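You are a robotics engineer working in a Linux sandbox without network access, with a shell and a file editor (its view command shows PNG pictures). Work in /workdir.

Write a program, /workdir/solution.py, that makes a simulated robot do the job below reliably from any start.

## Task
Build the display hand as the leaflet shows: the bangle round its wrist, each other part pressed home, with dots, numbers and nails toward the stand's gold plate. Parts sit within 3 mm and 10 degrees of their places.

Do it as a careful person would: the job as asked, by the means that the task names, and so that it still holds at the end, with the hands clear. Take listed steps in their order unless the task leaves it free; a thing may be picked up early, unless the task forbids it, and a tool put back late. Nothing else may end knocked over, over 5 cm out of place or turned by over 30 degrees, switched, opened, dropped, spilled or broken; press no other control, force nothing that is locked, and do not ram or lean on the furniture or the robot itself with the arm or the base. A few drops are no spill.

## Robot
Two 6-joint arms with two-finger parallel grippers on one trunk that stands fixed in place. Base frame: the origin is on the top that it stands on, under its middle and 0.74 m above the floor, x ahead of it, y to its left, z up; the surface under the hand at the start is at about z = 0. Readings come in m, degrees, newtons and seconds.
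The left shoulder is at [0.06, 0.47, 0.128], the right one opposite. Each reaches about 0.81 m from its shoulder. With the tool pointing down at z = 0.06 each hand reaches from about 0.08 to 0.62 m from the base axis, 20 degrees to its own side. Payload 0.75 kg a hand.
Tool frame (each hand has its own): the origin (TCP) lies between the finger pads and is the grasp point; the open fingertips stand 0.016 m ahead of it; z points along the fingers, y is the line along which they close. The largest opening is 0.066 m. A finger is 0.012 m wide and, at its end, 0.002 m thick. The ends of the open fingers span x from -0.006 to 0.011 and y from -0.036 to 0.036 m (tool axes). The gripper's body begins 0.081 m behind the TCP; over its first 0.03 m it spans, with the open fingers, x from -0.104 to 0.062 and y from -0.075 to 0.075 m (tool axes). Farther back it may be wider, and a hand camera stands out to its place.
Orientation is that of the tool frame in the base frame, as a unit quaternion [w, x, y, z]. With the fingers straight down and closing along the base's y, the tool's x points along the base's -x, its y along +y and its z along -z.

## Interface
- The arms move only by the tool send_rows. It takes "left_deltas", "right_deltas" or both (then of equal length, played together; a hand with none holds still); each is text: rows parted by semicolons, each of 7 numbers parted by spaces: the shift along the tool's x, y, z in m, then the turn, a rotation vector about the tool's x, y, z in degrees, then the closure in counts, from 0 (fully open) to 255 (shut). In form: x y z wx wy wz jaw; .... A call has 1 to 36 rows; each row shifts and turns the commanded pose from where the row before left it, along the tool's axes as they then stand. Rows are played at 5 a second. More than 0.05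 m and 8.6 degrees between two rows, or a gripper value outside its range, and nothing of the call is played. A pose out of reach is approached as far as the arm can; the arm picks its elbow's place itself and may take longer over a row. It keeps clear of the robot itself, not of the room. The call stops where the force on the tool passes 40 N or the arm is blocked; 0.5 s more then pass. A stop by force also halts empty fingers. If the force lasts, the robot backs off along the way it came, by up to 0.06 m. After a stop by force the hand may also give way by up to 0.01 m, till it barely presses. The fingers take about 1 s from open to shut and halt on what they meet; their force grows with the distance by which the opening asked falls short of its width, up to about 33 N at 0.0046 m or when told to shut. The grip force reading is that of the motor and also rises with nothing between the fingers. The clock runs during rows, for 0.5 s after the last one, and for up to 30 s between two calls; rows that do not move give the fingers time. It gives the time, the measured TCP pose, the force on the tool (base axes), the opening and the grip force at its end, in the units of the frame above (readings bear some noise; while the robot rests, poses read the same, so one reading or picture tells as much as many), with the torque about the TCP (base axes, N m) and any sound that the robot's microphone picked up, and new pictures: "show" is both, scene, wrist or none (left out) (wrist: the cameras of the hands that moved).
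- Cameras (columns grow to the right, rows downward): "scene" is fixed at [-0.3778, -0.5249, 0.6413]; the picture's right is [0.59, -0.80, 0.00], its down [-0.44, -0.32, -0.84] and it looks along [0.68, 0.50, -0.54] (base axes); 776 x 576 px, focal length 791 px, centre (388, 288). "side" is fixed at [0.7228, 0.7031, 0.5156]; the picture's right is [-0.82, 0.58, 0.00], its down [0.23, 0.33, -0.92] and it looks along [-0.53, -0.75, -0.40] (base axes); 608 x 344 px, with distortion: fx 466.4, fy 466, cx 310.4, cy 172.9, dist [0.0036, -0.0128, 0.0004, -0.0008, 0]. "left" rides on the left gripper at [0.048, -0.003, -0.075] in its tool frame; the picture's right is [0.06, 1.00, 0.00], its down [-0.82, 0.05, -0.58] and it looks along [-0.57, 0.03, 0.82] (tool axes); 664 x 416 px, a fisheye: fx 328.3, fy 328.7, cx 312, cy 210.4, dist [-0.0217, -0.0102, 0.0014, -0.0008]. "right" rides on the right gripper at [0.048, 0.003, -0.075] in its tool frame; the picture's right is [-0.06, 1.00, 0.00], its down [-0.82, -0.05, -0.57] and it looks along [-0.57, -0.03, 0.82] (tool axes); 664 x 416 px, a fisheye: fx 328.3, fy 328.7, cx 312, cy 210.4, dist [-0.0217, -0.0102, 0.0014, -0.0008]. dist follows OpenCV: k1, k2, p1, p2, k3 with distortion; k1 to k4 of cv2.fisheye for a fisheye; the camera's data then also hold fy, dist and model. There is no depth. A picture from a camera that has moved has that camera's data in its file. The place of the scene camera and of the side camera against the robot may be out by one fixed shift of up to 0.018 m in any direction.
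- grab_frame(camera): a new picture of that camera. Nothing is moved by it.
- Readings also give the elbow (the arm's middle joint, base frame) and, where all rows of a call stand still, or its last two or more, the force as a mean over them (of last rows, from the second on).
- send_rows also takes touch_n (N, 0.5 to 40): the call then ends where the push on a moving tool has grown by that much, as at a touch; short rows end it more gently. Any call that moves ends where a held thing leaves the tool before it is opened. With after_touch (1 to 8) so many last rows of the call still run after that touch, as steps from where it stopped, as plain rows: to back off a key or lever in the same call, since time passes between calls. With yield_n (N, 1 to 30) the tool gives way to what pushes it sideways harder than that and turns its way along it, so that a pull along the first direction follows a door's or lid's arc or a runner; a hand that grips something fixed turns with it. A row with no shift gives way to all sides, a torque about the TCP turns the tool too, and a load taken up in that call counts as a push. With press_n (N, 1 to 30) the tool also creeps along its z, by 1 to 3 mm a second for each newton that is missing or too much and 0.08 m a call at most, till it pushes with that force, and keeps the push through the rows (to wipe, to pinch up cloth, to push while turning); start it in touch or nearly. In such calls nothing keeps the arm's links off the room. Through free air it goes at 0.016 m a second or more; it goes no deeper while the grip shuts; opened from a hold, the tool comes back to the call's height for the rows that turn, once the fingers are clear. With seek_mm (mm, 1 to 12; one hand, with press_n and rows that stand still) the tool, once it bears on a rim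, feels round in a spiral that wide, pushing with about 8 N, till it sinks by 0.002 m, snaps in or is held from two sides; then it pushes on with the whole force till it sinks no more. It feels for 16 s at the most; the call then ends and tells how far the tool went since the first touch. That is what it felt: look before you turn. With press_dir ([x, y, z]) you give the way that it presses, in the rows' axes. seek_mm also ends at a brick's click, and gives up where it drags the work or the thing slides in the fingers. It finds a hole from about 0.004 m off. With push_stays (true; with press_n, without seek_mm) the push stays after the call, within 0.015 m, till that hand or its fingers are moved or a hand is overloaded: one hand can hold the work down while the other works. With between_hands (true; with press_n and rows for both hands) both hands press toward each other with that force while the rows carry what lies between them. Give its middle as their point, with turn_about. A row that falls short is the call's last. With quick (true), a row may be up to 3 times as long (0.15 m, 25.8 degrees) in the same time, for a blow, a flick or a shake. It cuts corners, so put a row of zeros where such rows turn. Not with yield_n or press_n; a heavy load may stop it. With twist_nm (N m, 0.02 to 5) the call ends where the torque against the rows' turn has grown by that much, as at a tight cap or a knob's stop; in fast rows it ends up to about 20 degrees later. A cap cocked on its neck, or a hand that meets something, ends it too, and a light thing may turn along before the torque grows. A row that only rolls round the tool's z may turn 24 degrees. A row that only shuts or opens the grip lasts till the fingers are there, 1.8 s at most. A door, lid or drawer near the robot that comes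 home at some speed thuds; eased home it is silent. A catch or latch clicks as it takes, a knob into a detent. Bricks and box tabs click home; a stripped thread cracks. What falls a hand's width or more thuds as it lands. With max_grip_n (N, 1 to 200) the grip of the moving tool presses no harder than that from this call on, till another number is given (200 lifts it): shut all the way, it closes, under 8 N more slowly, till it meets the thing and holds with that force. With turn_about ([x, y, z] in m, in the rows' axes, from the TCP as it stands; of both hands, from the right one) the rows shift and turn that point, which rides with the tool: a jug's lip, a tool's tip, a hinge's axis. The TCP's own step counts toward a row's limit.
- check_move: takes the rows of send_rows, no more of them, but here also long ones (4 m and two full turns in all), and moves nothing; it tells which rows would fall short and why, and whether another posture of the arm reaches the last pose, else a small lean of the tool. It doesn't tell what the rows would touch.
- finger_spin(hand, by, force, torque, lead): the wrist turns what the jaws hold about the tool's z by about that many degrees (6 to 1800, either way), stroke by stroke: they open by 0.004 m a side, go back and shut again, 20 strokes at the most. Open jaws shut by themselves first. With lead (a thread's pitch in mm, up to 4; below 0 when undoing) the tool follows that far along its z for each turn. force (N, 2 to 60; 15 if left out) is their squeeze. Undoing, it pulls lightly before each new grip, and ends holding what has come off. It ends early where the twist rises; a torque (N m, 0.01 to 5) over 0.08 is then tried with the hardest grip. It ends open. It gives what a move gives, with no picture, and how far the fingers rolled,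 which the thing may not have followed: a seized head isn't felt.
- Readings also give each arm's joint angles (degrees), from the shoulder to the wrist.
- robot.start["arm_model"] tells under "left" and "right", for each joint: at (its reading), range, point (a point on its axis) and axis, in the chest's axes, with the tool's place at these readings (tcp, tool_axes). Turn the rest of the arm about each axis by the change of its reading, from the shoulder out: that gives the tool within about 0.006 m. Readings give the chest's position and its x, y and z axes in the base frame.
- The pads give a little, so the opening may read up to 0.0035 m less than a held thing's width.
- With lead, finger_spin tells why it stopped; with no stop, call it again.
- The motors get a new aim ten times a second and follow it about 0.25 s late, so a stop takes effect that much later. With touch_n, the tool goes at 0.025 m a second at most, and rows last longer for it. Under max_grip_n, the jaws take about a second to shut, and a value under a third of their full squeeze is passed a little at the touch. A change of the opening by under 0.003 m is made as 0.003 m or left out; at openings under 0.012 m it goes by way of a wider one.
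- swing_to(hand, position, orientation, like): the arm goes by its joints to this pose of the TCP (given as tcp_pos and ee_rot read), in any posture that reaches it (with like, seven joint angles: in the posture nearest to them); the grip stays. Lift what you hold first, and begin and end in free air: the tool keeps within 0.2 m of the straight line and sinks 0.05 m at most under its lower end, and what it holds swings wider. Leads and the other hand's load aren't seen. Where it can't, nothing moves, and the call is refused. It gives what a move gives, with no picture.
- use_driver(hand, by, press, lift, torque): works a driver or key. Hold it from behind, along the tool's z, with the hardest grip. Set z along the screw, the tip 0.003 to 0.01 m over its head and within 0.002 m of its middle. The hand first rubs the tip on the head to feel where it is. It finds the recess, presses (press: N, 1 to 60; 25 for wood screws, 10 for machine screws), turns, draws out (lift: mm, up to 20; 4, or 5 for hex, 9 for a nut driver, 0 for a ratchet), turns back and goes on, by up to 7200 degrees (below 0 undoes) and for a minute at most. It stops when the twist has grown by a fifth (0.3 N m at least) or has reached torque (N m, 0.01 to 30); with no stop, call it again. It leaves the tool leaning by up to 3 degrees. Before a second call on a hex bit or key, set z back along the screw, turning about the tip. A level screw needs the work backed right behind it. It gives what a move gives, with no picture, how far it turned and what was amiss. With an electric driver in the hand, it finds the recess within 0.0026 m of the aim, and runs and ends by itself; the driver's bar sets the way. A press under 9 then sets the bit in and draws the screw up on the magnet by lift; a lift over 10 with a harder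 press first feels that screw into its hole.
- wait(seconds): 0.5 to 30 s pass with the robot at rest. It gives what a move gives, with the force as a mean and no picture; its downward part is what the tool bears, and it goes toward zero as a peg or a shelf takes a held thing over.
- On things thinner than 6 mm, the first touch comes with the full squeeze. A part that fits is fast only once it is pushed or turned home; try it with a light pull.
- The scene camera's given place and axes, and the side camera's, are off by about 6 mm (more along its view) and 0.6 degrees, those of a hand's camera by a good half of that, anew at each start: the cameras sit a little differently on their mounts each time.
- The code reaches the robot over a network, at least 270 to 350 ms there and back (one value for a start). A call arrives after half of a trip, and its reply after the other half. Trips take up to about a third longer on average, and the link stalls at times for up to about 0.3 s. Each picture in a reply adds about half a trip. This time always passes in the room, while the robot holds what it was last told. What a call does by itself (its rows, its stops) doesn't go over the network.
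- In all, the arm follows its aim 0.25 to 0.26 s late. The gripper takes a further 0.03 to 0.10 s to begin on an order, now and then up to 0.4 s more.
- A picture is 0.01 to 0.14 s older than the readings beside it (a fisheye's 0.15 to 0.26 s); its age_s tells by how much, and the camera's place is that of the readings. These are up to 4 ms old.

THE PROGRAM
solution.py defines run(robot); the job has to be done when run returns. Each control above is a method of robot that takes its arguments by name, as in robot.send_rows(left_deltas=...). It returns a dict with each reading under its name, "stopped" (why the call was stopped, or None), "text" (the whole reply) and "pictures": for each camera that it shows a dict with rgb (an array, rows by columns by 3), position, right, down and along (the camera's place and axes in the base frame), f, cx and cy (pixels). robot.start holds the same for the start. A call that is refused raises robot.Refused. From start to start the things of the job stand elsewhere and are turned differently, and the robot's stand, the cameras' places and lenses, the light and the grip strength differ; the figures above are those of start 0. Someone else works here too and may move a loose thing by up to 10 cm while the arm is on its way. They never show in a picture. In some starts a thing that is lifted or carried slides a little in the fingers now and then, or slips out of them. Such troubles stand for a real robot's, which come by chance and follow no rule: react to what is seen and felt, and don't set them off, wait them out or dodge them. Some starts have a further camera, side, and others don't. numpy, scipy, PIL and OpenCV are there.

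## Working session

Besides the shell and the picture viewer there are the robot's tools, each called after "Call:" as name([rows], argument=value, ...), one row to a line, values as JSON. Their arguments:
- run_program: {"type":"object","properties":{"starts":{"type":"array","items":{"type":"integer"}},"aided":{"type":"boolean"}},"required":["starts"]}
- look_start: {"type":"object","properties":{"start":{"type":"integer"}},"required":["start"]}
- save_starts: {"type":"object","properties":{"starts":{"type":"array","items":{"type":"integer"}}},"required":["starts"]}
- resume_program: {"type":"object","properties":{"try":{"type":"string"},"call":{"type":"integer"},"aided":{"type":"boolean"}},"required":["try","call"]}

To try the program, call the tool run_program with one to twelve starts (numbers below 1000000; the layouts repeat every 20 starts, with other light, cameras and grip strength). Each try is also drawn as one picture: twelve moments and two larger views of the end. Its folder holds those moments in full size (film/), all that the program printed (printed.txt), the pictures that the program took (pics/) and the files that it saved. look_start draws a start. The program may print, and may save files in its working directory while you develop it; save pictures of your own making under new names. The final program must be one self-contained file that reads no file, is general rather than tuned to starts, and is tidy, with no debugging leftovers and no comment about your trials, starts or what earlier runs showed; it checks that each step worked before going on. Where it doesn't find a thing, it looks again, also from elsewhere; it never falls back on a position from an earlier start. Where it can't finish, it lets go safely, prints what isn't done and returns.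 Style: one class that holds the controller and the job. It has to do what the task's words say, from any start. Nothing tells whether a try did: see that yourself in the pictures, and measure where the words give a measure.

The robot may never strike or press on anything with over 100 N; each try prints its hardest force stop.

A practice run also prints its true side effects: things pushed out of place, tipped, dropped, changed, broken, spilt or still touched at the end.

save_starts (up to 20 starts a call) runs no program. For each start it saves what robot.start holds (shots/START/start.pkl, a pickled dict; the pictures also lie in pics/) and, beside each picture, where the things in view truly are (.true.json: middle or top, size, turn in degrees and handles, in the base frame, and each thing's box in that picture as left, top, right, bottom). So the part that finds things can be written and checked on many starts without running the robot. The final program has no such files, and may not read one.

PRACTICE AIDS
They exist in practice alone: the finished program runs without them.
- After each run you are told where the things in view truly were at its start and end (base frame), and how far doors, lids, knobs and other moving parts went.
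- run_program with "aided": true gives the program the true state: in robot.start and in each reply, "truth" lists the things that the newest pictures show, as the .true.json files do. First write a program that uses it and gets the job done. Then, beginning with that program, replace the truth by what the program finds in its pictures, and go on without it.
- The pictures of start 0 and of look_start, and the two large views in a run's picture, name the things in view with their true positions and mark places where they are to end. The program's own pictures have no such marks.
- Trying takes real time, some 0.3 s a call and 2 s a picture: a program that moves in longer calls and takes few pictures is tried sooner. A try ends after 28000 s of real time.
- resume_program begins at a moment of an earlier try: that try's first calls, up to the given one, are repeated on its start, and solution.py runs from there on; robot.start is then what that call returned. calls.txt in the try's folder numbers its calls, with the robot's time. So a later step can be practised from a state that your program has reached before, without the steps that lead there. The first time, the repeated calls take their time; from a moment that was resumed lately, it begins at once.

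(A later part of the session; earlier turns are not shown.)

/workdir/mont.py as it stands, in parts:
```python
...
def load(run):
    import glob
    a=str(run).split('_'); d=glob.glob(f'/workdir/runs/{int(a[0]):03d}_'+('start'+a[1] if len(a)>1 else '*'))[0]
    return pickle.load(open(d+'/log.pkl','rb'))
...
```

```bash
cd /workdir && cat src/f_find.py src/f_job.py src/g_main.py; cat dbg.py; cat t12.py; cat fake.py
```

```text
    # ------------------------------------------------------------ finding

    def vantage(self, hand, point, distance, slope, azimuth):
        """Takes the camera to see a point from about that far, off the vertical and from that side."""
        arm = self.arms[hand]
        bulk, cloud = self.load_of(hand), self.obstacles(arm.load)
        mount = self.pose(hand + " camera", hand + " jaws")[:3, 3]
        for less, turn, back in sorted(product((0, 12, 24), (0, 20, -20, 40, -40, 65, -65), (0, 40, 80)),
                                       key=lambda o: 2 * o[0] + abs(o[1]) + o[2] / 2):
            sight = pointing(azimuth + turn * DEG, (slope - less) * DEG)
            jaws = sight @ frame(turn=(0, 17 * DEG, 0))
            jaws[:3, 3] = point - (distance + back * MM) * sight[:3, 2] - jaws[:3, :3] @ mount
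            if self.reaches(hand, jaws) is not None and clearance(jaws, bulk, cloud) > 2 * ROOM:
                self.travel(hand, jaws)
                view = self.photograph(hand)
                for name in self.known():
                    self.see(view, name)
                return view
        return None

    def candidates(self, view, name, centre, radius):
        """Where a part may be in a picture: each place with its fit, its front's mark and a score."""
        part, camera, options = self.parts[name], self.pose(view.camera), []
        for pose in scan(view, camera, part, rests_of(part), centre, radius, 7 if name in DIGITS else 3):
            turns = np.arange(0, 360, 10 if name in DIGITS else 180) * DEG if part.mark else [0]
            for doubts in ((3, 3, 1.5, 0.3, 0.3, 10), (1, 1, 1.5, 0.3, 0.3, 6)):
                self.place(name, None, pose, doubt(*doubts))
                fit = self.fitted(view, name)
                if fit is None or fit.quality < 0.45:
                    break
                marks = [marking(view, part.mark, fit.pose @ upright(0, 0, 0, turn)) if part.mark else 2
                         for turn in turns]
                turn = np.angle(np.sum(np.exp(1j * np.array(turns) + 3 * (marks - np.max(marks)))))
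                pose = camera @ fit.pose @ upright(0, 0, 0, turn)
                pose = upright(*pose[:2, 3], part.floor, yaw_of(pose))
            else:
                colour = colouring(view, part, apply(fit.pose, part.spots)[:, None])[0]
                options.append(Record(name=name, fit=fit, pose=camera @ fit.pose, marked=max(marks) > 1,
                                      score=fit.quality * min(1, colour + 0.3)))
        return options

    def discover(self, view, names, centre, radius):
        """Gives each part its own place among those in a picture. Returns those whose front shows."""
        taken = [self.pose(name)[:3, 3] for name in self.known() if name not in self.built]
        places, best = [], {}
        for name in names:
            for option in self.candidates(view, name, centre, radius):
                here = option.pose[:3, 3]
                if option.score > 0.4 and all(np.linalg.norm(here - other) > 14 * MM for other in taken):
                    if all(np.linalg.norm(here - other) > 16 * MM for other in places):
                        places.append(here)
                    key = names.index(name), np.linalg.norm(places - here, axis=1).argmin()
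                    best[key] = max(option, best.get(key, option), key=lambda o: o.score)
        scores = np.zeros((len(names), len(places)))
        for key, option in best.items():
            scores[key] = option.score
        self.note('  scores', [n[:3] for n in names], (scores * 100).astype(int).tolist())  #dbg
        chosen = [best[key] for key in zip(*linear_sum_assignment(-scores)) if scores[key] > 0.6]
        for option in chosen:
            floor = self.parts[option.name].floor
            self.place(option.name, None, upright(*option.pose[:2, 3], floor, yaw_of(option.pose)),
                       doubt(30, 30, 1.5, 0.3, 0.3, 10))
            self.fuse(view.camera, option.name, option.fit)
            self.found.add(option.name)
            self.dbg_fit(view, option.name, option.fit)  #dbg
        return [option.name for option in chosen if option.marked]
    # ------------------------------------------------------------ fitting one part

    def seat(self, name, above=0.0):
        part = self.parts[name]
        return self.pose(part.host) @ part.seat @ frame(UP * above)

    def bend(self, hand, joints, point):
        """What the joint commands must lead by for each newton of push straight down at a point."""
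        arm = self.arms[hand]
        tool, rates = forward(arm.chain, joints + arm.bias)
        tool = self.nodes[hand + " base"].pose @ tool
        spot = inverse(tool) @ frame(point)
        return -(adjoint(inverse(spot)) @ rates)[2] / STIFFNESS

    def plan(self, hand, name):
        """Chooses a grasp that reaches the part and its seat and leaves room for the jaws at both."""
        part = self.parts[name]
        wide, loose = (self.bulk(part.width + 2 * spare) for spare in SPARE[part.kind])
        seat, hover = self.seat(name), self.seat(name, part.depth + GAP)
        now, rest = self.obstacles(), self.obstacles(name)
        after = np.r_[rest, apply(seat, part.shape.cloud)]
        options = []
        for awkward, grasp in grasps_of(part):
            joints = self.reaches(hand, hover @ grasp)
            if joints is None or self.reaches(hand, seat @ grasp, joints) is None:
                continue
            room = min(clearance(seat @ grasp, loose, rest), clearance(hover @ grasp, loose, rest))
            awkward += (np.sum((30 * self.bend(hand, joints, hover[:3, 3]) / (5 * DEG)) ** 2)
                        + max(0, 50 - joints[2] / DEG) ** 2 / 150 + max(0, 5 - room / MM) ** 2 / 4
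                        + (joints[5] / (170 * DEG)) ** 2)
            for spin in np.arange(4 if part.kind == "bangle" else 1) * np.pi / 2:
                options += [(awkward, spin, grasp)] * int(room > 0.5 * MM)
        for awkward, spin, grasp in sorted(options, key=lambda option: option[:2]):
            here = self.pose(name) @ upright(0, 0, 0, spin)
            held = self.bulk(part.width, name, inverse(grasp))
            legs = ((here @ grasp, wide, now), (shifted(here, UP * LIFT[part.kind]) @ grasp, held, rest),
                    (hover @ grasp, held, rest), (seat @ grasp, loose, after))
            if (clearance(here @ grasp, wide, rest) > 1 * MM
                    and all(self.way_out(hand, *leg) is not None for leg in legs)):
                self.spin(name, spin)
                self.note('plan', name, 'cost %.2f' % awkward, 'spin', spin, 'z', grasp[:3, 2], 'y', grasp[:3, 1], 'q', self.reaches(hand, hover @ grasp) / DEG)  #dbg
                return grasp
        raise RuntimeError("no grasp reaches both the part and its seat")

    def spin(self, name, angle):
        node, turn = self.nodes[name], upright(0, 0, 0, angle)
        node.pose = node.pose @ turn
        self.cov[node.slot] = adjoint(inverse(turn)) @ self.cov[node.slot]
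        self.cov[:, node.slot] = self.cov[:, node.slot] @ adjoint(inverse(turn)).T

    def outside(self, hand, pose):
        """The way out from a pose for the jaws as they are, with what they hold."""
        arm = self.arms[hand]
        held = self.pose(arm.load, hand + " jaws") if arm.load else None
        width = self.parts[arm.load].width if arm.load else arm.opening
        free = self.way_out(hand, pose, self.bulk(width, arm.load, held), self.obstacles(arm.load))
        return shifted(pose, UP * 30 * MM) if free is None else free

    def near(self, name, within):
        centre = self.pose(name)[:2, 3]
        return [other for other in self.known()
                if np.linalg.norm(self.pose(other)[:2, 3] - centre) < within]

    def pick(self, hand, name):
        part, arm, jaws = self.parts[name], self.arms[hand], hand + " jaws"
        grasp = self.plan(hand, name)
        arm.opening = part.width + 2 * SPARE[part.kind][0]
        entry = inverse(self.pose(name)) @ self.outside(hand, self.pose(name) @ grasp)
        self.travel(hand, self.pose(name) @ entry)
        if not self.look(hand, self.near(name, 0.15))[name]:
            raise RuntimeError("it is not where it was")
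        self.go(hand, self.pose(name) @ entry, self.pose(name) @ shifted(grasp, UP * 2 * MM))
        self.settle(hand, jaws, self.pose(name) @ grasp, 0.8 * MM)
        self.grip(hand, 0.0)
        self.note('gripped', arm.width / MM, 'want', part.width / MM, 'F', arm.force, step_to(grasp, self.pose(jaws, name)) / U)  #dbg
        if not -4.5 * MM < arm.width - part.width < 2.5 * MM:
            raise RuntimeError("the jaws missed it")
        held = self.pose(name, jaws)
        held[1, 3] -= (held @ grasp @ frame(PINCH))[1, 3]
        arm.load = name
        self.place(name, jaws, held, np.zeros((6, 6)))
        self.loosen_grip(hand, doubt(0.7, 0.3, 0.9, 0.8, 1.2, 1.0))
        lifted = shifted(self.pose(jaws), UP * LIFT[part.kind])
        self.go(hand, lifted, self.outside(hand, lifted))
        self.note('lifted', arm.width / MM, 'F', arm.force)  #dbg

    def loosen_grip(self, hand, spread):
        """Adds doubt about the held part, given along the jaws' axes at their tips."""
        name = self.arms[hand].load
        carry = adjoint(self.pose(hand + " jaws", name) @ frame(PINCH))
        self.loosen(name, carry @ spread @ carry.T)

    def bring(self, hand, name):
        part, jaws = self.parts[name], hand + " jaws"
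        entry = self.outside(hand, self.seat(name, part.depth + GAP) @ self.pose(jaws, name))
        entry = inverse(self.pose(part.host)) @ entry @ self.pose(name, jaws)
        self.travel(hand, self.pose(part.host) @ entry @ self.pose(jaws, name))
        self.loosen("stand", doubt(0.5, 0.5, 0, 0, 0, 0.4))
        self.loosen_grip(hand, doubt(0.3, 0.1, 0.3, 0.3, 0.6, 0.3))
        self.look(hand, ["stand"] + self.built + [name])
        self.go(hand, self.pose(part.host) @ entry @ self.pose(jaws, name))
        self.settle(hand, name, self.seat(name, part.depth + GAP), 1.0 * MM)
        self.look(hand, ["stand"] + self.built + [name])
        self.settle(hand, name, self.seat(name, part.depth + GAP / 2), 0.35 * MM)

    def proud(self, name):
        """How far the held part still stands off its seat."""
        return (inverse(self.seat(name)) @ self.pose(name))[2, 3]

    def press(self, hand, name, above, force):
        arm = self.arms[hand]
        goal = self.seat(name, above)
        path = self.line(hand, [goal @ self.pose(hand + " jaws", name)], 0.004)
        done = self.drive(hand, path, force * self.bend(hand, path[-1], goal[:3, 3]))
        self.note('  press to %.1f with %d' % (above / MM, force), done, step_to(self.seat(name), self.pose(name)) / U, 'F', arm.force, 'w %.1f' % (arm.width / MM), self.dbg_text())  #dbg

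    def insert(self, hand, name):
        part = self.parts[name]
        self.press(hand, name, part.depth - 4 * MM, 0)
        for force in (0, 0, 8, 16, 24, 30, 30):
            self.press(hand, name, max(self.proud(name) - 6 * MM, -0.5 * MM), force)
            if force >= 24 and self.proud(name) < 0.5 * MM:
                break
        self.press(hand, name, self.proud(name), 0)

    def lower(self, hand, name):
        self.settle(hand, name, self.seat(name, 42 * MM), 0.6 * MM)
        self.look(hand, ["stand"] + self.built + [name])
        self.settle(hand, name, self.seat(name, 38 * MM), 0.6 * MM)
        for above in (25, 12, 5, 1):
            self.press(hand, name, above * MM, 0)

    def release(self, hand, name):
        part, arm = self.parts[name], self.arms[hand]
        self.grip(hand, part.width + 2 * SPARE[part.kind][1])
        arm.load = None
        spread = doubt(3, 3, 2, 2, 2, 1) if part.kind == "bangle" else doubt(0.3, 0.3, 1.5, 0.5, 0.5, 1.5)
        self.place(name, part.host, part.seat, spread)
        self.loosen("stand", doubt(1.5, 1.5, 0, 0, 0, 1.5))
        self.built.append(name)
        self.go(hand, self.outside(hand, self.pose(hand + " jaws")))
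        self.look(hand, ["stand"] + self.built)
        self.note('seated', name, step_to(self.seat(name), self.pose(name)) / U)  #dbg

    def fit(self, hand, name):
        self.pick(hand, name)
        self.bring(hand, name)
        (self.lower if name == "bangle" else self.insert)(hand, name)
        self.release(hand, name)

    def survey(self, hand):
        side = 1 if hand == "left" else -1
        self.arms[hand].opening = OPENING
        for x, y, azimuth in ((0.24, 0.22, -20), (0.17, 0.1, -50)):
            self.travel(hand, frame((x, y * side, 0.19)) @ pointing(azimuth * side * DEG, 5 * DEG))
            self.look(hand, self.known())

    def park(self, hand):
        side = 1 if hand == "left" else -1
        self.travel(hand, frame((0.25, 0.31 * side, 0.22)) @ pointing(-30 * side * DEG))

    def build(self):
        self.park("right")
        self.survey("left")
        for name in ("wrist", "bangle", "palm"):
            self.fit("left", name)
        self.park("left")
        self.survey("right")
        for name in list(self.parts)[4:]:
            self.fit("right", name)
        self.park("right")


def run(robot):
    Builder(robot).build()
from prog import *
import prog
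TN={'hand stand':'stand','jade bangle':'bangle','wrist piece':'wrist','palm piece':'palm','thumb piece':'thumb','index finger piece':'index','middle finger piece':'middle','ring finger piece':'ring','little finger piece':'little','red nail tip':'thumb nail','pink nail tip':'index nail','gold nail tip':'middle nail','purple nail tip':'ring nail','teal nail tip':'little nail'}
def truth_pose(t):
    n=TN[t['name']]; off=(0,0.95,0) if n=='stand' else (11.5,0,0) if n=='palm' else (0,0.64,0) if 'nail' in n else (0,0,11) if n in DIGITS else (0,0,0)
    return upright(*t['centre'][:2],t['foot_top_z'][0],t['yaw']*DEG)@frame(np.array(off)*MM)
def overlay(v,rgb,fits,k=2):
    im=cv2.resize(rgb[:,:,::-1],None,fx=k,fy=k,interpolation=cv2.INTER_CUBIC)
    cs,_=cv2.findContours(v.hidden,cv2.RETR_LIST,cv2.CHAIN_APPROX_NONE)
    cv2.polylines(im,[c*k for c in cs],True,(0,160,160),1)
    for shape,prior,f,others in fits:
        if f is None: continue
        for pose,col in((prior,(0,0,255)),(f.pose,(255,80,0) if f.quality>0.5 else (255,0,255))):
            e=outline(v,shape,pose,others,4.)
            for u in project(v,apply(pose,e.points)) if len(e.cue) else []:
                cv2.circle(im,tuple(np.round(((u+.5)*k-.5)*16).astype(int)),8 if k==1 else 12,col,-1,cv2.LINE_AA,4)
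    return im
import pickle,time,traceback,os,sys
np.set_printoptions(precision=1,suppress=True,linewidth=200)
class Tap:
    def __init__(s,robot): s.robot=robot; s.start=robot.start; s.Refused=robot.Refused; s.log=[('start',{},robot.start)]; s.T={}; s.last=robot.start; s.grab(robot.start)
    def grab(s,r):
        for t in r.get('truth',[]):
            if t['name'] in TN: s.T[TN[t['name']]]=t
        if 'time' in r: s.last=r
    def __getattr__(s,k):
        def f(**a):
            try: r=getattr(s.robot,k)(**a)
            except s.Refused as e: s.log.append((k,a,{'refused':str(e)})); raise
            s.log.append((k,a,r)); s.grab(r); return r
        return f
class Dbg(Builder):
    def __init__(s,robot,save=True,out=sys.stdout):
        s.shot=None; s.save=save; s.out=out; super().__init__(Tap(robot))
    def note(s,*a):
        s.flush(); print('[%d %.0f]'%(len(s.robot.log)-1,s.robot.last['time']),*a,file=s.out,flush=True)
    def dbg_text(s):
        t=s.robot.last['text'].split('\n'); return [l for l in t if not l.startswith(('time','left','right','chest','stops so far'))] or ''
    def dbg_view(s,view,picture):
        s.flush(); s.draw(); s.shot=(len(s.robot.log)-1,view,picture['rgb'],[],[])
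    def dbg_fit(s,view,name,fit):
        if fit is None or s.shot is None: return
        pose=s.pose(name,view.camera); s.shot[3].append((s.parts[name].shape,pose,fit,s.in_the_way(view,name)))
        s.shot[4].append('%s %.2f/%d/%.1f'%(name[:3]+'N'*('nail' in name),fit.quality,fit.count,np.linalg.norm(step_to(pose,fit.pose)[:3])/MM))
    def flush(s):
        if s.shot and s.shot[4]: print('[%d] look'%s.shot[0],' '.join(s.shot[4]),file=s.out,flush=True); s.shot[4].clear()
    def draw(s):
        if s.shot and s.save: n,view,rgb,fits,txt=s.shot; cv2.imwrite('o%03d.jpg'%n,overlay(view,rgb,fits))
    def aid(s):
        for n in s.parts:
            if n in s.robot.T and n not in s.found: s.place(n,None,truth_pose(s.robot.T[n]),doubt(2,2,0.3,0.15,0.15,0.7)); s.found.add(n)
def dev_run(robot,cls=Dbg):
    b=cls(robot,out=open('notes.txt','w'))
    try: b.build()
    except Exception: b.flush(); traceback.print_exc(file=sys.stdout)
    finally: b.flush(); b.draw(); pickle.dump(b.robot.log,open('log.pkl','wb'))
import pickle,glob,sys,time; from dbg import *
for d in sorted(glob.glob('runs/008_*'))[eval(sys.argv[1])]:
    L=pickle.load(open(d+'/log.pkl','rb'))
    class R:
        start=L[0][2]; Refused=Exception
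        def grab_frame(s,camera): return s.r
    rb=R(); b=Dbg(rb,save=False); b.flush=lambda:None
    for k,a,r in L: b.robot.grab(r)
    T={n:truth_pose(t) for n,t in b.robot.T.items()}
    note=b.note
    for i,(k,a,r) in enumerate(L[1:],1):
        if k!='grab_frame': b.take_in(a.get('hand') or ('left' if 'left_deltas' in a else 'right'),r); continue
        names={5:['wrist','bangle','palm'],7:['stand'],9:['wrist','bangle','palm'],12:[],14:list(b.parts)[4:],16:list(DIGITS)}[i]
        b.note=note if i==16 else lambda *a:None
        b.found-=set(names); rb.r=r; v=b.photograph(a['camera'])
        for n in b.known(): b.see(v,n)
        cam=b.pose(v.camera); ray=cam[:3,:3]@rays_of(v,(312,100)); c=cam[:3,3]-ray*cam[2,3]/ray[2]; t=time.time()
        ok=b.discover(v,names,c,0.16 if i not in(9,16) else 0.12)
        out=[]
        for n in names:
            if n not in b.found: out.append(n+' MISSING'); continue
            e=step_to(T[n],b.pose(n))/U; 
            if i in(7,9,16) and n not in ok: out.append(n+' unmarked')
            if np.hypot(*e[:2])>(15 if i in(9,16) else 30) or abs(e[5])>8 and n!='bangle' and i in(7,9,16): out.append('%s off %.0f %.0f'%(n,np.hypot(*e[:2]),e[5]))
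        if out: print(d[-3:],i,'%.0fs'%(time.time()-t),'; '.join(out))
# kinematic stand-in for the robot: checks planning and rows without the simulator
import sys,pickle,json,glob,time
from dbg import *
class Fake:
    class Refused(Exception): pass
    def __init__(s,n):
        s.start=pickle.load(open(f'/workdir/shots/{n}/start.pkl','rb')); s.t=0; s.ch={h:chain_of(s.start,h) for h in('left','right')}
        s.q={h:s.ch[h].rest.copy() for h in s.ch}; s.qc={h:s.q[h].copy() for h in s.ch}; s.w={h:0.066 for h in s.ch}; s.calls=0
        T={}
        for f in glob.glob(f'/workdir/shots/{n}/pics/*.true.json'):
            for t in json.load(open(f))['things']: T[t['name']]=t
        s.start['truth']=list(T.values())
    def reply(s):
        r=dict(time=s.t,stopped=None,text=''); s.calls+=1
        for h in s.ch:
            T=s.ch[h].shoulder@forward(s.ch[h],s.q[h])[0]
            r.update({h+'_tcp_pos':T[:3,3].round(4),h+'_ee_rot':np.roll(Rotation.from_matrix(T[:3,:3]).as_quat(),1).round(3),h+'_joint angles':np.insert(s.q[h]/DEG,2,0).round(1),h+'_width':s.w[h],h+'_wrist_force':[0,0,0]})
        return r
    def follow(s,h): s.q[h]=np.clip(s.q[h],s.qc[h]-LAG_RISING*1.1,s.qc[h]-LAG_FALLING*1.1)
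    def swing_to(s,hand,position,orientation,like):
        s.qc[hand]=np.array(like)[JOINTS]*DEG; s.follow(hand); s.t+=1.5; return s.reply()
    def send_rows(s,**k):
        for h in s.ch:
            for row in k.get(h+'_deltas','').split(';') if h+'_deltas' in k else []:
                v=np.array(row.split(),float); assert np.linalg.norm(v[:3])<=0.05 and np.linalg.norm(v[3:6])<=8.6
                s.qc[h]=backward(s.ch[h],moved(forward(s.ch[h],s.qc[h])[0],v[:6]*[1,1,1,DEG,DEG,DEG]),s.qc[h]); s.follow(h); s.t+=0.2
                s.w[h]=max(0.066*(1-v[6]/255),s.b.parts[s.b.now].width if v[6]==255 else 0)
        s.t+=0.9; return s.reply()
class Blind(Dbg):
    def look(s,hand,names): return {n:True for n in names}
    def fit(s,hand,name): s.now=name; Builder.fit(s,hand,name)
    def note(s,*a):
        if a[0]=='plan' and len(sys.argv)>2: print(*a)
for n in eval(sys.argv[1]):
    rb=Fake(n); b=rb.b=Blind(rb); b.aid(); t=time.time()
    if len(b.known())<14: print(n,'missing',set(b.parts)-set(b.known())); continue
    try: b.build(); print(n,'ok','sim %.0f s'%rb.t,rb.calls,'calls cpu %.0f'%(time.time()-t))
    except Setback as e: print(n,'FAIL',b.now,e,traceback.extract_tb(e.__traceback__)[-2].name)
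```

```bash
cd /workdir && ls runs runs/008_start100 runs/008_start100/pics runs/007_start3 | head -120; cat collect.py; cat cm.py om.py; cat runs/007_start3/printed.txt | head -70
```

```text
runs:
002_start3
003_start3
004_start3
005_start1
005_start14
005_start17
005_start9
006_start3
007_start3
007_start5
008_start100
008_start101
008_start102
008_start104
008_start106
008_start107
008_start108
008_start109
008_start111
008_start117

runs/007_start3:
calls.txt
film
film.png
log.pkl
looks.pkl
o005.jpg
o007.jpg
o009.jpg
o015.jpg
o018.jpg
o032.jpg
o034.jpg
o040.jpg
o044.jpg
o051.jpg
o063.jpg
o065.jpg
o071.jpg
o077.jpg
o088.jpg
o091.jpg
o093.jpg
o095.jpg
o101.jpg
o105.jpg
o122.jpg
o124.jpg
o130.jpg
o134.jpg
o149.jpg
o151.jpg
o157.jpg
o160.jpg
o173.jpg
o175.jpg
o184.jpg
o191.jpg
o206.jpg
o208.jpg
o214.jpg
o219.jpg
o234.jpg
o236.jpg
o244.jpg
o250.jpg
o261.jpg
o263.jpg
o269.jpg
o276.jpg
o287.jpg
o289.jpg
o295.jpg
o302.jpg
o317.jpg
o319.jpg
o329.jpg
o333.jpg
o348.jpg
o350.jpg
o357.jpg
o360.jpg
o375.jpg
pics
printed.txt
solution.py

runs/008_start100:
calls.txt
film
film.png
log.pkl
o005.jpg
o007.jpg
o009.jpg
o012.jpg
o014.jpg
o016.jpg
pics
printed.txt
solution.py

runs/008_start100/pics:
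000_left.json
000_left.png
000_right.json
000_right.png
000_scene.json
000_scene.png
000_side.json
000_side.png
006_left.json
006_left.png
008_left.json
008_left.png
011_left.json
011_left.png
015_right.json
from dbg import *
def vantage(s,hand,point,distance,slope,azimuth):
    jaws=pointing(azimuth*DEG,(slope-16)*DEG); mount=s.pose(hand+' camera',hand+' jaws')
    sight=pointing(azimuth*DEG,slope*DEG)[:3,2]
    return shifted(jaws,np.array(point)-distance*sight-jaws[:3,:3]@mount[:3,3])
class C(Dbg):
    def shoot(s,hand,point,distance,slope,azimuth):
        for d in (0,15,-15,30,-30,45,-45):
            g=vantage(s,hand,point,distance,slope,azimuth+d)
            if s.reaches(hand,g) is not None and clearance(g,s.bulk(OPENING),s.obstacles())>ROOM:
                s.travel(hand,g); s.look(hand,s.known()); s.note(hand,np.array(point)/MM,distance,slope,azimuth+d,s.arms[hand].joints/DEG); return
        s.note('none',hand,point)
    def build(s):
        s.park('right')
        s.shoot('left',(0.26,0.25,0),0.34,22,-15)
        s.shoot('left',(0.23,0.0,0),0.34,22,-60)
        w=s.pose('wrist'); s.shoot('left',w[:3,3]+UP*0.025,0.19,42,yaw_of(w)/DEG+90)
        s.park('left')
        s.shoot('right',(0.23,0.0,0),0.34,22,60)
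        s.shoot('right',(0.28,-0.25,0),0.34,22,15)
        c=np.mean([s.pose(n)[:3,3] for n in DIGITS if n in s.nodes],0); s.shoot('right',c+UP*0.02,0.2,42,yaw_of(s.pose('thumb'))/DEG+90)
import sys,pickle,cv2,numpy as np; from mont import grid,lab
a=sys.argv[1].split('_'); d=f'runs/{int(a[0]):03d}_start{a[1]}'; L=pickle.load(open(d+'/log.pkl','rb'))
box=[int(v) for v in sys.argv[3].split(',')]; k=float(sys.argv[4]) if len(sys.argv)>4 else 3
ims=[lab(cv2.resize(list(L[int(n)][2]['pictures'].values())[0]['rgb'][box[1]:box[3],box[0]:box[2],::-1],None,fx=k,fy=k,interpolation=cv2.INTER_CUBIC),n) for n in sys.argv[2].split(',')]
grid(ims,int(sys.argv[5]) if len(sys.argv)>5 else 3,'v/m.png')
import sys,glob; from mont import *
a=sys.argv[1].split('_'); d=f'runs/{int(a[0]):03d}_start{a[1]}'
box=[int(v) for v in sys.argv[3].split(',')] if len(sys.argv)>3 else [170,0,470,260]
ims=[lab(cv2.imread(f'{d}/o{int(n):03d}.jpg')[2*box[1]:2*box[3],2*box[0]:2*box[2]],n) for n in sys.argv[2].split(',')]
grid(ims,3 if len(ims)>4 else 2,'v/m.png')
[5] look sta 0.96/143/15.6 wri 0.92/134/1.4 ban 0.94/86/1.3 pal 0.80/204/0.2
[7] look sta 0.96/172/2.1 wri 0.92/85/0.3 pal 0.85/205/0.2 thu 0.77/24/2.5 lit 0.61/23/1.2 ind 0.82/32/0.4 rin 0.78/33/0.3 mid 0.71/27/0.4 midN 0.91/27/0.8
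[7 13] ===== wrist
[7 13] plan wrist cost 2.19 spin 0.0 z [ 0.2  0.  -1. ] y [0. 1. 0.] q [ 76.9  32.4  68.6 -11.   79.3  83.2]
[9] look wri 0.88/218/0.3 pal 0.77/195/0.3
[11 21]   settle left jaws [-0.6 -0.1 -0.2] [ 0.1 -0.2  0.3] F [-0.5 -0.6  3.1]
[12 22] gripped 10.8 want 12.3 F [ 0.5 -1.1  3.3] [ 0.  -0.6  0.6  0.1 -0.1  0.3]
[13 24] lifted 10.8 F [-0.7 -0.6 -5.3]
[15] look sta 0.78/169/0.9 wri 0.72/187/0.9
[17 34]   settle wrist [-0.5 -0.4 -0.1] [ 0.  -0.   0.1] F [ 2.3 -7.6  0.6]
[18] look sta 0.74/173/0.1 wri 0.74/188/0.1
[19 35]   settle wrist [ 0.2  1.1 -2.9] [ 0.3 -0.1  0.1] F [-0.3  1.5  1.4]
[20 37]   settle wrist [-0.8  0.  -0.8] [0.1 0.2 0.1] F [-0.6  0.2 -3.6]
[21 38]   settle wrist [-1.   0.3 -2.2] [ 0.2  0.2 -0. ] F [  2.2 -10.7  -0.4]
[22 39]   settle wrist [ 0.3  0.  -1.1] [ 0.2  0.1 -0. ] F [ 0.1 -1.1 -4.5]
[23 41]   press to 12.0 with 0 True [-0.1 -0.5 15.  -0.1 -0.3 -0. ] F [ 0.2 -0.7  8.8] w 10.8 
[24 42]   press to 9.0 with 0 True [-0.9 -0.2  8.5 -0.  -0.  -0.3] F [0.8 0.4 2.2] w 10.8 
[25 44]   press to 2.5 with 0 True [-0.7 -0.4  2.5 -0.1 -0.   0.1] F [ 0.3 -0.2  3.1] w 10.8 
[26 46]   press to -0.5 with 8 True [-0.7 -0.   1.4 -0.2  0.9  0.6] F [ 0.7 -1.8 17. ] w 10.8 
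[27 47]   press to -0.5 with 16 True [-0.6  0.3  0.5 -0.5  1.4  0.7] F [ 2.   2.9 25.1] w 10.8 ['heard: snap']
[28 48]   press to -0.5 with 24 True [-1.6  0.1  0.3 -0.7  2.7  1.2] F [ 3.5  2.2 30.2] w 10.8 
[29 50]   press to 0.3 with 0 True [0.2 0.5 0.1 0.  0.1 0.3] F [-1.3  7.3  0.3] w 10.8 
[32] look sta 0.78/185/0.2 wri 0.82/216/0.9
[32 53] seated wrist [-0.3  0.1  0.4 -0.   0.8  0.8]
[32 53] TRUTH wrist [ 0.1  0.  -0.  -0.  -0.   1. ] tilt 0 stand [0.206, -0.018, 0.017] 3.0
[32 53] ===== bangle
[32 53] plan bangle cost 2.88 spin 0.0 z [ 0.2 -0.3 -0.9] y [ 0.   0.9 -0.3] q [ 74.4  13.6 100.8  -9.2  46.2  85.1]
[34] look ban 0.92/265/1.0 pal 0.79/63/0.1
[36 66]   settle left jaws [-0.2  0.  -0. ] [ 0.1  0.  -0.1] F [-3.9  3.3  1.2]
[37 67] gripped 7.6 want 8.7 F [-2.2  2.1  3.6] [-0.7  1.1 -1.   0.  -0.5 -0.5]
[38 70] lifted 7.6 F [ 0.5 -0.4 -5.5]
[40] look sta 0.78/151/0.5 wri 0.66/197/0.4 ban 0.33/226/3.8
[42 81]   settle bangle [ 0.2  0.8 -1.5] [0.3 0.  0.2] F [ 0.1 -0.2  1.4]
[43 82]   settle bangle [-0.   0.2 -0.7] [0.  0.1 0.2] F [-0.1 -1.3 -4.7]
[44] look sta 0.78/152/0.1 wri 0.62/188/0.3 ban 0.31/226/3.9
[45 84]   settle bangle [ 0.6  0.1 -0.1] [0.2 0.  0.2] F [-0.6  0.5  1.4]
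[46 85]   settle bangle [-0.1  0.4 -0.6] [0.1 0.1 0. ] F [ 2.7 -5.7 -1.2]
[47 87]   settle bangle [ 0.2 -0.7  0.9] [-0.1 -0.   0. ] F [ 0.3 -1.1 -4.4]
[48 88]   settle bangle [ 0.1 -0.4  0.2] [-0.2 -0.   0. ] F [ 2.6 -7.  -0.7]
[49 89]   settle bangle [-0.  -0.2 -0.2] [-0.1 -0.   0. ] F [-2.2  4.7 -0.7]
[50 91]   settle bangle [ 0.5 -0.1  0.6] [ 0.1 -0.1  0.1] F [0.6 0.3 2.2]
[51] look sta 0.76/127/0.4 wri 0.56/161/0.2 ban 0.31/226/3.3
[52 93]   settle bangle [ 0.6 -0.5  0.2] [ 0.1 -0.1  0.1] F [ 0.2 -1.4  1.8]
[53 94]   settle bangle [-0.5  0.4 -1.9] [ 0.1  0.  -0.3] F [ 1.4 -7.9 -2. ]
[54 95]   settle bangle [-1.  -0.   0.2] [-0.1  0.1 -0.2] F [ 0.2 -1.3 -5.1]
[55 96]   settle bangle [-0.2 -0.1  1.4] [-0.2  0.1  0. ] F [-1.7  5.7 -0.9]
[56 98]   settle bangle [ 0.  -2.2  1.6] [-0.5 -0.  -0.1] F [-0.2  2.6  0.6]
[57 100]   press to 25.0 with 0 True [ 0.3  1.6 23.8  0.1 -0.1 -0. ] F [ 0.3 -0.5  2.7] w 7.6 
[58 102]   press to 12.0 with 0 True [ 0.2  1.7 10.7  0.3 -0.1 -0.1] F [ 0.4 -1.   2.5] w 7.6 
[59 104]   press to 5.0 with 0 True [-0.8  1.7  3.1  0.3  0.1 -0.1] F [0.  0.7 1.9] w 7.6 
[60 105]   press to 1.0 with 0 True [-0.4  0.9  0.5  0.2  0.1 -0. ] F [-1.2  1.2  7.6] w 7.6 
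[63] look sta 0.97/153/0.2 wri 0.65/170/0.1 ban 0.67/178/1.6
[63 110] seated bangle [ 0.9 -0.9 -0.9 -2.1  0.1  0.1]
[63 110] TRUTH bangle [ 1.1 -0.  -0.  -0.  -0.   4. ] tilt 0 stand [0.206, -0.018, 0.017] 3.0
[63 110] ===== palm
[63 110] plan palm cost 0.98 spin 0.0 z [ 0.  0. -1.] y [0. 1. 0.] q [72.4 33.1 53.9 -0.3 94.9 76.6]
[65] look pal 0.70/366/0.5
[67 121]   settle left jaws [ 0.2  0.4 -0.4] [ 0. -0. -0.] F [0.9 0.2 2.7]
[68 122] gripped 23.0 want 24.0 F [ 1.2 -1.3  2.6] [ 0.4  0.3  0.7 -0.1 -0.1 -0. ]
[69 124] lifted 23.0 F [ 0.3 -0.4 -5.7]
[71] look sta 0.96/142/0.3 ban 0.78/66/0.3 pal 0.63/405/1.2
[73 134]   settle palm [ 0.1  0.9 -2.8] [0.4 0.  0.3] F [  3.2 -12.    1.8]
[74 135]   settle palm [-0.5  0.7 -2.8] [0.4 0.2 0.3] F [ 0.8 -2.2 -4.7]
[75 137]   settle palm [ 1.  -0.7 -0.7] [ 0.  -0.2  0.2] F [ 1.2 -4.4 -3.1]
[76 138]   settle palm [-0.5 -0.  -0.9] [ 0.   0.2 -0.3] F [  4.4 -14.4   1.6]
[77] look sta 0.97/145/0.3 ban 0.78/78/0.4 pal 0.63/408/0.1
[78 140]   settle palm [ 0.  -0.3  0.6] [-0.1  0.1 -0.2] F [  4.3 -13.1   2.5]
[79 141]   press to 12.0 with 0 True [ 0.4  0.  11.7 -0.1 -0.1  0.4] F [  4.8 -13.3   1.6] w 23.0 
[80 143]   press to 5.7 with 0 True [ 0.3 -0.6  6.9 -0.2 -0.1  0.3] F [ 1.9 -0.9  3. ] w 23.0 
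[81 145]   press to 0.9 with 0 True [-0.  -0.2  1.5 -0.1  0.   0.3] F [ 0.8 -2.1  4.3] w 23.0 
```

View /workdir/start0/pics/000_scene.png

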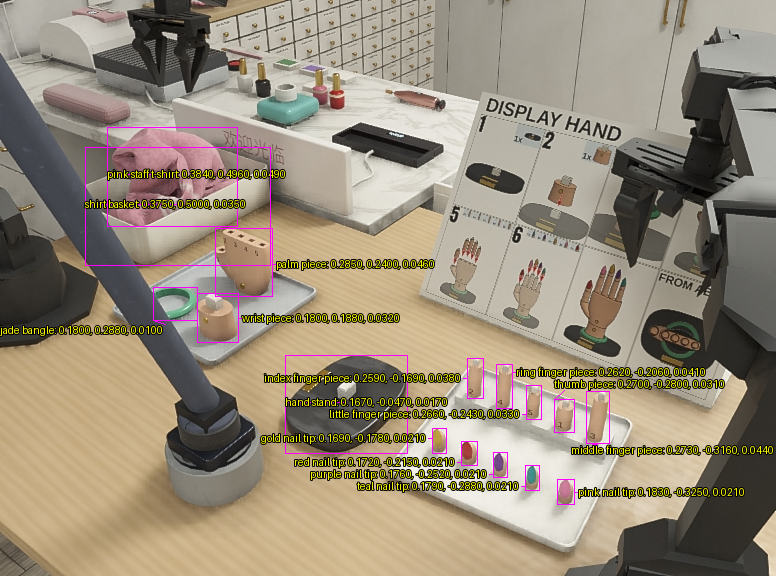

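```bash
cd /workdir && python -c "
import json,glob,collections
S=collections.defaultdict(set)
for n in range(20):
    for f in glob.glob(f'shots/{n}/pics/*.true.json'):
        for t in json.load(open(f))['things']:
            if 'nail' in t['name'] or 'piece' in t['name'] or 'bangle' in t['name'] or 'stand' in t['name']: S[t['name']].add(tuple(t['size']))
for k,v in S.items(): print(k,v)
"; grep -E "press|gripped|TRUTH|plan" runs/007_start3/printed.txt | sed -n 24,120p | cut -c1-150
```

```text
hand stand {(0.157, 0.114, 0.034)}
jade bangle {(0.076, 0.076, 0.012)}
wrist piece {(0.055, 0.041, 0.056)}
palm piece {(0.108, 0.037, 0.084)}
thumb piece {(0.02, 0.02, 0.049)}
index finger piece {(0.017, 0.017, 0.063)}
middle finger piece {(0.018, 0.018, 0.076)}
ring finger piece {(0.016, 0.016, 0.069)}
little finger piece {(0.015, 0.015, 0.053)}
red nail tip {(0.017, 0.019, 0.034)}
pink nail tip {(0.015, 0.016, 0.034)}
gold nail tip {(0.016, 0.017, 0.034)}
purple nail tip {(0.015, 0.016, 0.034)}
teal nail tip {(0.013, 0.015, 0.034)}
[83 147]   press to -0.5 with 16 True [-0.4 -0.3  0.  -0.2 -0.4 -0. ] F [-1.5 -1.7 23.9] w 23.0 ['heard: snap']
[84 148]   press to -0.5 with 24 True [-0.5 -0.4  0.1 -0.1 -0.4 -0. ] F [-5.1  9.  22.8] w 23.0 
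[85 150]   press to 0.1 with 0 True [-1.1 -0.6  0.  -0.2  0.  -0. ] F [-0.6  2.7 -1.5] w 23.0 
[88 153] TRUTH palm [-0.4  0.5 -0.6  0.1 -0.9  0.3] tilt 0 stand [0.206, -0.018, 0.017] 3.0
[93 163] plan thumb cost 0.81 spin 0.0 z [ 0.  0. -1.] y [0. 1. 0.] q [77.1 20.9 74.3  1.1 86.8 72. ]
[98 177] gripped 17.3 want 17.44 F [1.7 1.4 2.7] [-0.2 -0.4  0.8  0.   0.   0.3]
[111 200]   press to 7.0 with 0 True [ 0.   0.6 11.3  0.2  0.2  0.1] F [ 0.4  2.4 11.1] w 17.3 
[112 202]   press to 5.3 with 0 True [ 0.1  0.6 11.3  0.4 -0.2 -0. ] F [ 1.5  1.6 14.2] w 17.3 
[113 203]   press to 5.3 with 0 True [ 0.2  0.6 11.3  0.4 -0.2 -0. ] F [-0.6 -0.7 11.2] w 17.3 
[114 205]   press to 5.3 with 8 True [ 0.1  0.5 11.3  0.6 -0.2 -0. ] F [ 0.8  3.2 19.7] w 17.3 
[115 207]   press to 5.3 with 16 True [-0.8 -1.   1.2 -0.4  0.2 -0. ] F [ 0.   2.8 16.5] w 17.3 ['heard: snap']
[116 208]   press to -0.5 with 24 True [-0.8 -0.9  1.1  0.   0.1 -0. ] F [ 1.3 11.4 21.8] w 17.3 
[117 209]   press to -0.5 with 30 True [-0.8 -0.7  1.   0.1 -0.   0.1] F [-2.4 -1.6 31.3] w 17.3 
[118 210]   press to -0.5 with 30 True [-0.9 -0.6  0.9  0.1 -0.   0.2] F [-1.9 -0.8 30.9] w 17.3 
[119 212]   press to 0.9 with 0 True [-0.9 -0.5  1.  -0.2  0.2  0.1] F [-1.7 -4.9  2.9] w 17.3 
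[122 216] TRUTH thumb [-0.4  0.  -0.2 -0.1 -0.4  0.1] tilt 0 stand [0.206, -0.018, 0.017] 3.0
[122 216] plan little cost 0.67 spin 0.0 z [ 0.  0. -1.] y [-0.9  0.5  0. ] q [67.4 28.2 54.7  1.4 98.9  2.4]
[127 226] gripped 12.6 want 13.32 F [0.7 0.1 1.6] [-0.1  0.2 -0.4 -0.2 -0.1 -0.1]
[140 249]   press to 7.0 with 0 True [-0.9  0.2  6.9  0.1  0.1  0.3] F [0.  2.6 4.4] w 12.6 
[141 250]   press to 0.9 with 0 True [-0.7  0.3  1.8  0.1  0.1  0.2] F [-0.6  0.6  3.4] w 12.6 
[142 252]   press to -0.5 with 0 True [-0.6  0.7  1.5  0.3  0.1  0.2] F [ 1.3  4.3 11.2] w 12.6 
[143 253]   press to -0.5 with 8 True [-0.5  0.7  1.3  0.2  0.   0.1] F [ 0.1  0.3 15.7] w 12.6 
[144 254]   press to -0.5 with 16 True [-0.7  0.3  0.3  0.1 -0.   0.1] F [-0.5  2.6 24.2] w 12.6 ['heard: snap']
[145 256]   press to -0.5 with 24 True [-1.1 -0.3 -1.7 -0.2  0.2  0. ] F [-0.8  0.4 27.5] w 13.0 
[146 257]   press to -1.7 with 0 True [-1.3 -0.7 -1.7 -0.2  0.2  0. ] F [-0.6  0.4 -2.4] w 13.0 
[149 260] TRUTH little [-1.   0.7  0.4  0.  -0.4  1.1] tilt 0 stand [0.206, -0.018, 0.017] 3.0
[149 260] plan index cost 0.63 spin 0.0 z [ 0.  0. -1.] y [-1.   0.3  0. ] q [74.5 23.1 61.   1.2 97.9 -5.7]
[154 272] gripped 14.0 want 15.24 F [2.  1.4 3.8] [-0.1 -0.3  0.3 -0.1  0.1 -0.4]
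[164 289]   press to 7.0 with 0 True [-0.2 -0.1  6.6  0.   0.   0.2] F [ 2.2 11.4  3.5] w 14.0 
[165 291]   press to 0.6 with 0 True [-0.4 -0.2  2.   0.1  0.1  0.2] F [ 2.4 11.3  3.4] w 14.0 
[166 292]   press to -0.5 with 0 True [-0.4  0.1  1.8  0.2 -0.1 -0.1] F [-0.1  2.2  7.7] w 14.0 
[167 293]   press to -0.5 with 8 True [-0.6 -0.1  1.6  0.1 -0.1 -0.1] F [-1.  -0.6 13.1] w 14.0 
[168 295]   press to -0.5 with 16 True [-0.6  0.2  1.5  0.2 -0.  -0.1] F [ 0.6  2.1 21.9] w 14.0 
[169 296]   press to -0.5 with 24 True [-0.3 -0.4  0.4  0.2  0.3 -0.1] F [ 1.   4.3 31.9] w 14.0 ['heard: snap']
[170 297]   press to 0.4 with 0 True [-0.1 -0.6  0.5  0.   0.2 -0.1] F [-1.  -6.5 -1.4] w 14.0 
[173 300] TRUTH index [-0.2  0.2 -0.1 -0.1 -0.4  1.2] tilt 0 stand [0.206, -0.018, 0.017] 3.0
[173 300] plan ring cost 0.65 spin 0.0 z [ 0.  0. -1.] y [-0.9  0.5  0. ] q [ 69.9  26.7  54.1   0.9 101.2   4.9]
[181 317] gripped 13.7 want 14.62 F [0.5 1.8 2.6] [-0.1  0.3  1.  -0.1  0.1  0.3]
[197 343]   press to 7.0 with 0 True [-0.8  0.6  7.4 -0.1  0.1 -0.1] F [ 3.9 12.7  4. ] w 13.7 
[198 345]   press to 1.4 with 0 True [-0.2  0.2  3.  -0.3  0.  -0.1] F [ 4.  12.8  3.6] w 13.7 
[199 346]   press to -0.5 with 0 True [-0.2  0.2  2.6  0.1 -0.2 -0.1] F [ 4.6 12.7  4.3] w 13.7 
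[200 348]   press to -0.5 with 8 True [-0.4  0.7  1.   0.3 -0.1  0. ] F [ 1.7  6.1 17.5] w 13.7 ['heard: snap']
[201 349]   press to -0.5 with 16 True [-0.3  0.5  1.   0.1 -0.   0.2] F [-3.4 -7.8 16. ] w 13.7 
[202 350]   press to -0.5 with 24 True [-0.2  0.1  0.4  0.1 -0.1  0. ] F [ 1.3  2.7 28.7] w 14.0 
[203 352]   press to 0.4 with 0 True [-0.2  0.   0.3  0.1  0.1  0. ] F [-4.7 -9.5 -3.9] w 14.0 
[206 355] TRUTH ring [-0.1  1.3  0.1 -0.1 -0.4  1.2] tilt 0 stand [0.206, -0.018, 0.017] 3.0
[206 355] plan middle cost 0.69 spin 0.0 z [ 0.  0. -1.] y [-0.5  0.9  0. ] q [ 72.   25.1  55.2   1.1 101.8  36.9]
[211 369] gripped 14.8 want 15.62 F [ 0.  -0.4  2.8] [ 0.9 -0.5  0.9  0.1  0.2 -0.1]
[225 392]   press to 7.0 with 0 True [-1.1 -0.1  9.8 -0.1  0.1  0. ] F [ 3.4 11.9  4.3] w 14.8 
[226 394]   press to 3.8 with 0 True [-0.4  0.4  6.8 -0.1 -0.   0. ] F [ 3.5 11.9  4.5] w 14.8 
[227 396]   press to 0.8 with 0 True [-0.5  0.1  3.7 -0.1 -0.1  0.1] F [ 3.2 12.   4.4] w 14.8 
[228 397]   press to -0.5 with 8 True [-0.6 -0.   2.   0.2 -0.1  0.1] F [1.9 5.3 7.1] w 14.8 
[229 398]   press to -0.5 with 16 True [-0.4  0.5  0.8  0.2  0.   0.1] F [-2.  -5.6 21. ] w 14.8 ['heard: snap']
[230 400]   press to -0.5 with 24 True [-0.7  0.1 -0.2 -0.1  0.1  0.1] F [-1.   2.4 29.7] w 14.8 
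[231 401]   press to -0.2 with 0 True [-0.4  0.1 -0.2  0.   0.1  0.1] F [ 1.8  6.2 -1.8] w 14.8 
[234 405] TRUTH middle [-0.2  1.6 -0.1 -0.2 -0.5  1.2] tilt 0 stand [0.206, -0.018, 0.017] 3.0
[234 405] plan thumb nail cost 0.82 spin 0.0 z [ 0.  0. -1.] y [0. 1. 0.] q [77.2 20.8 71.9  1.1 89.4 72.3]
[241 422] gripped 17.3 want 16.6 F [-0.2  0.9  4.3] [-0.1 -0.5  0.5  0.   0.  -0. ]
[252 443]   press to 4.0 with 0 True [-0.2 -0.4  6.3  0.5  0.   0. ] F [2.6 8.6 4.5] w 17.3 
[253 444]   press to 0.3 with 0 True [-0.2 -0.1  4.2  0.6 -0.1  0. ] F [-0.4  0.7  7.3] w 16.9 
[254 446]   press to -0.5 with 0 True [-0.2 -0.1  4.1  0.5 -0.1  0. ] F [-1.8 -8.   1.5] w 16.9 
[255 447]   press to -0.5 with 8 True [-0.2 -0.1 -0.4  0.  -0.2  0. ] F [-0.3 -1.5 14.1] w 16.9 ['heard: snap']
[256 449]   press to -0.5 with 16 True [-0.3 -0.1 -0.4  0.   0.   0.1] F [-1.8 -4.1 15.8] w 16.9 
[257 450]   press to -0.5 with 24 True [-0.2 -0.1 -0.5 -0.2  0.   0.2] F [ 0.2 -1.2 22.6] w 16.9 
[258 451]   press to -0.5 with 0 True [ 0.  -0.1 -0.4  0.   0.   0. ] F [1.1 5.6 2. ] w 16.9 
[261 455] TRUTH thumb nail [-0.9  1.6 -3.1 -0.1 -0.4  1. ] tilt 4 stand [0.206, -0.018, 0.017] 3.0
[261 455] plan little nail cost 0.82 spin 0.0 z [ 0.  0. -1.] y [0. 1. 0.] q [ 67.1  28.6  51.6   1.4 101.9  62.6]
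[266 468] gripped 13.0 want 12.66 F [0.5 0.3 4.6] [ 0.2 -0.1 -0.1 -0.3 -0.  -0.3]
[278 487]   press to 4.0 with 0 True [-0.3  0.4  5.2  0.2  0.1 -0.1] F [1.  5.3 9.8] w 12.6 
[279 489]   press to -0.5 with 0 True [-0.3 -0.   5.1  0.5 -0.2 -0. ] F [ 4.9 10.8  7.1] w 12.6 
[280 491]   press to -0.5 with 0 True [-0.1  0.1  4.1  0.4 -0.2  0.1] F [-3.4 -5.6  7.6] w 12.6 
[281 492]   press to -0.5 with 8 True [-0.3  0.   0.7  0.1  0.   0. ] F [ 1.3  3.1 17.2] w 12.6 ['heard: snap']
[282 493]   press to -0.5 with 16 True [-0.1  0.   0.6  0.1 -0.1 -0.1] F [-1.4 -1.7 22. ] w 12.6 
[283 495]   press to -0.5 with 24 True [ 0.3 -0.6 -8.1 -0.9  0.1  0. ] F [ 0.   3.4 23.9] w 12.2 
[284 496]   press to -8.1 with 0 True [ 0.1 -0.8 -8.  -0.1  0.   0. ] F [3.8 9.  3.2] w 12.2 
[287 500] TRUTH little nail [-0.5  0.8 -0.5 -0.4 -0.6 -0.9] tilt 0 stand [0.206, -0.018, 0.017] 4.0
[287 500] plan index nail cost 0.83 spin 0.0 z [ 0.  0. -1.] y [0. 1. 0.] q [ 74.   22.8  58.9   1.5 100.3  69. ]
[292 514] gripped 14.8 want 14.44 F [ 0.3 -0.6  3.4] [-0.1 -0.4 -0.1 -0.2  0.1  0.1]
[308 539]   press to 4.0 with 0 True [-0.3  0.2  6.9  0.5 -0.1 -0. ] F [ 3.  10.8  5.1] w 14.8 
[309 541]   press to 0.9 with 0 True [-0.6  0.5  2.1  0.5 -0.1 -0.1] F [0.3 2.1 9.7] w 14.8 
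[310 542]   press to -0.5 with 0 True [-0.6  0.5  2.   0.5 -0.1 -0.1] F [ 0.4 -0.3  7.4] w 14.8 
[311 544]   press to -0.5 with 8 True [-0.3  0.3  0.2  0.1  0.   0. ] F [-2.1 -3.9 10.7] w 14.8 ['heard: snap']
[312 545]   press to -0.5 with 16 True [-0.6 -0.1  0.1 -0.1 -0.1  0. ] F [-0.9  1.5 21.9] w 14.8 
[313 546]   press to -0.5 with 24 True [-0.5 -0.2 -8.6 -0.7  0.1 -0.1] F [-0.8  2.2 23.4] w 14.0 
[314 547]   press to -8.6 with 0 True [-0.2 -0.4 -8.5  0.2 -0.1 -0.1] F [ 2.8 12.5  3.6] w 14.0 
[317 552] TRUTH index nail [-2.   1.8 -1.5 -0.4 -0.8  0.5] tilt 0 stand [0.206, -0.018, 0.017] 3.0
[317 552] plan ring nail cost 0.82 spin 0.0 z [ 0.  0. -1.] y [0. 1. 0.] q [ 69.3  27.   51.1   1.5 103.9  65.2]
[326 570] gripped 14.399999999999999 want 13.92 F [-1.3 -2.1  1.8] [-0.1  0.   0.7  0.1 -0.  -0.2]
[339 591]   press to 4.0 with 0 True [-0.   0.   7.   0.4 -0.2  0. ] F [ 5.1 11.6  5.5] w 14.4 
[340 592]   press to 1.0 with 0 True [ 0.5  1.1  2.9  0.2 -0.2 -0.1] F [ 2.2  5.4 12.8] w 14.0 
[341 594]   press to -0.5 with 0 True [-0.1  0.1  2.8  0.5 -0.2 -0.1] F [ 4.6 12.1  5.8] w 14.0 
[342 596]   press to -0.5 with 8 True [-0.2 -0.2 -1.  -0.1 -0.  -0.1] F [-1.3 -3.5 11.6] w 14.0 ['heard: snap']
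[343 597]   press to -0.5 with 16 True [ 0.1  0.2 -1.  -0.1 -0.   0.1] F [-1.8 -6.  15.3] w 14.0 
[344 598]   press to -0.5 with 24 True [-0.1 -0.4 -1.   0.2 -0.2 -0.2] F [ 4.1 10.8 22.4] w 14.0 
[345 600]   press to -1.0 with 0 True [ 0.5  0.7 -1.3 -0.1  0.1 -0.2] F [-0.1 -0.1  5.3] w 14.0 
[348 603] TRUTH ring nail [-1.5  2.7 -1.5 -0.4 -0.7  0.8] tilt 3 stand [0.206, -0.018, 0.017] 3.0
[348 603] plan middle nail cost 0.82 spin 0.0 z [ 0.  0. -1.] y [0. 1. 0.] q [ 71.6  25.5  52.1   1.5 104.5  66.5]
```

```bash
cd /workdir && python -c "
import pickle
L=pickle.load(open('runs/007_start3/log.pkl','rb'))
r=L[27][2]; print([k for k in r]); print(r.get('heard')); print(r['text'][-300:]); print([k for k in L[5][2]])
L=pickle.load(open('runs/007_start5/log.pkl','rb'))
for i,(k,a,r) in enumerate(L):
    if r.get('stopped'): print(i,k,r['stopped'],r.get('heard'),r['left_width'],r['time'],r['left_tcp_pos'], len(a.get('left_deltas','').split(';')))
print(len(L))
for k,a,r in L[-6:]: print(k,r.get('time'),r.get('left_tcp_pos'),r.get('left_width'))
"
```

```text
['stopped', 'text', 'time', 'left_tcp_pos', 'left_ee_rot', 'left_wrist_force', 'left_torque', 'left_width', 'left_finger_force', 'left_joint angles', 'left_elbow', 'right_tcp_pos', 'right_ee_rot', 'right_wrist_force', 'right_torque', 'right_width', 'right_finger_force', 'right_joint angles', 'right_elbow', "left joints allow a turn about the tool's z of", 'chest position', 'chest axes', 'heard', 'truth', 'pictures']
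snap
r_force: 0.1
right_joint angles: [40.0, -21.2, 0.0, 112.8, 0.4, 88.0, 9.7]
right_elbow: [0.0202, -0.504, 0.4289]
left joints allow a turn about the tool's z of: [260.0, -90.0]
chest position: [-0.0001, 0.0002, 0.1279]
chest axes: [[1.0, 0.0, 0.0002], [0.0, 1.0, 0.0], [-0.0002, 0.0, 1.0]]
heard: snap
['stopped', 'text', 'taken', 'truth', 'pictures']
42 send_rows stopped in row 7 (left hand): the held thing left the tool; the commanded pose is now the measured one None 0.0 81.1 [0.2348, 0.1536, 0.1119] 16
43
grab_frame None None None
send_rows 73.6 [0.2278, 0.302, 0.0277] 0.0148
send_rows 74.9 [0.228, 0.3028, 0.0241] 0.0148
send_rows 76.2 [0.2285, 0.3033, 0.0241] 0.0078
send_rows 78.2 [0.2284, 0.3021, 0.0483] 0.0078
send_rows 81.1 [0.2348, 0.1536, 0.1119] 0.0
```

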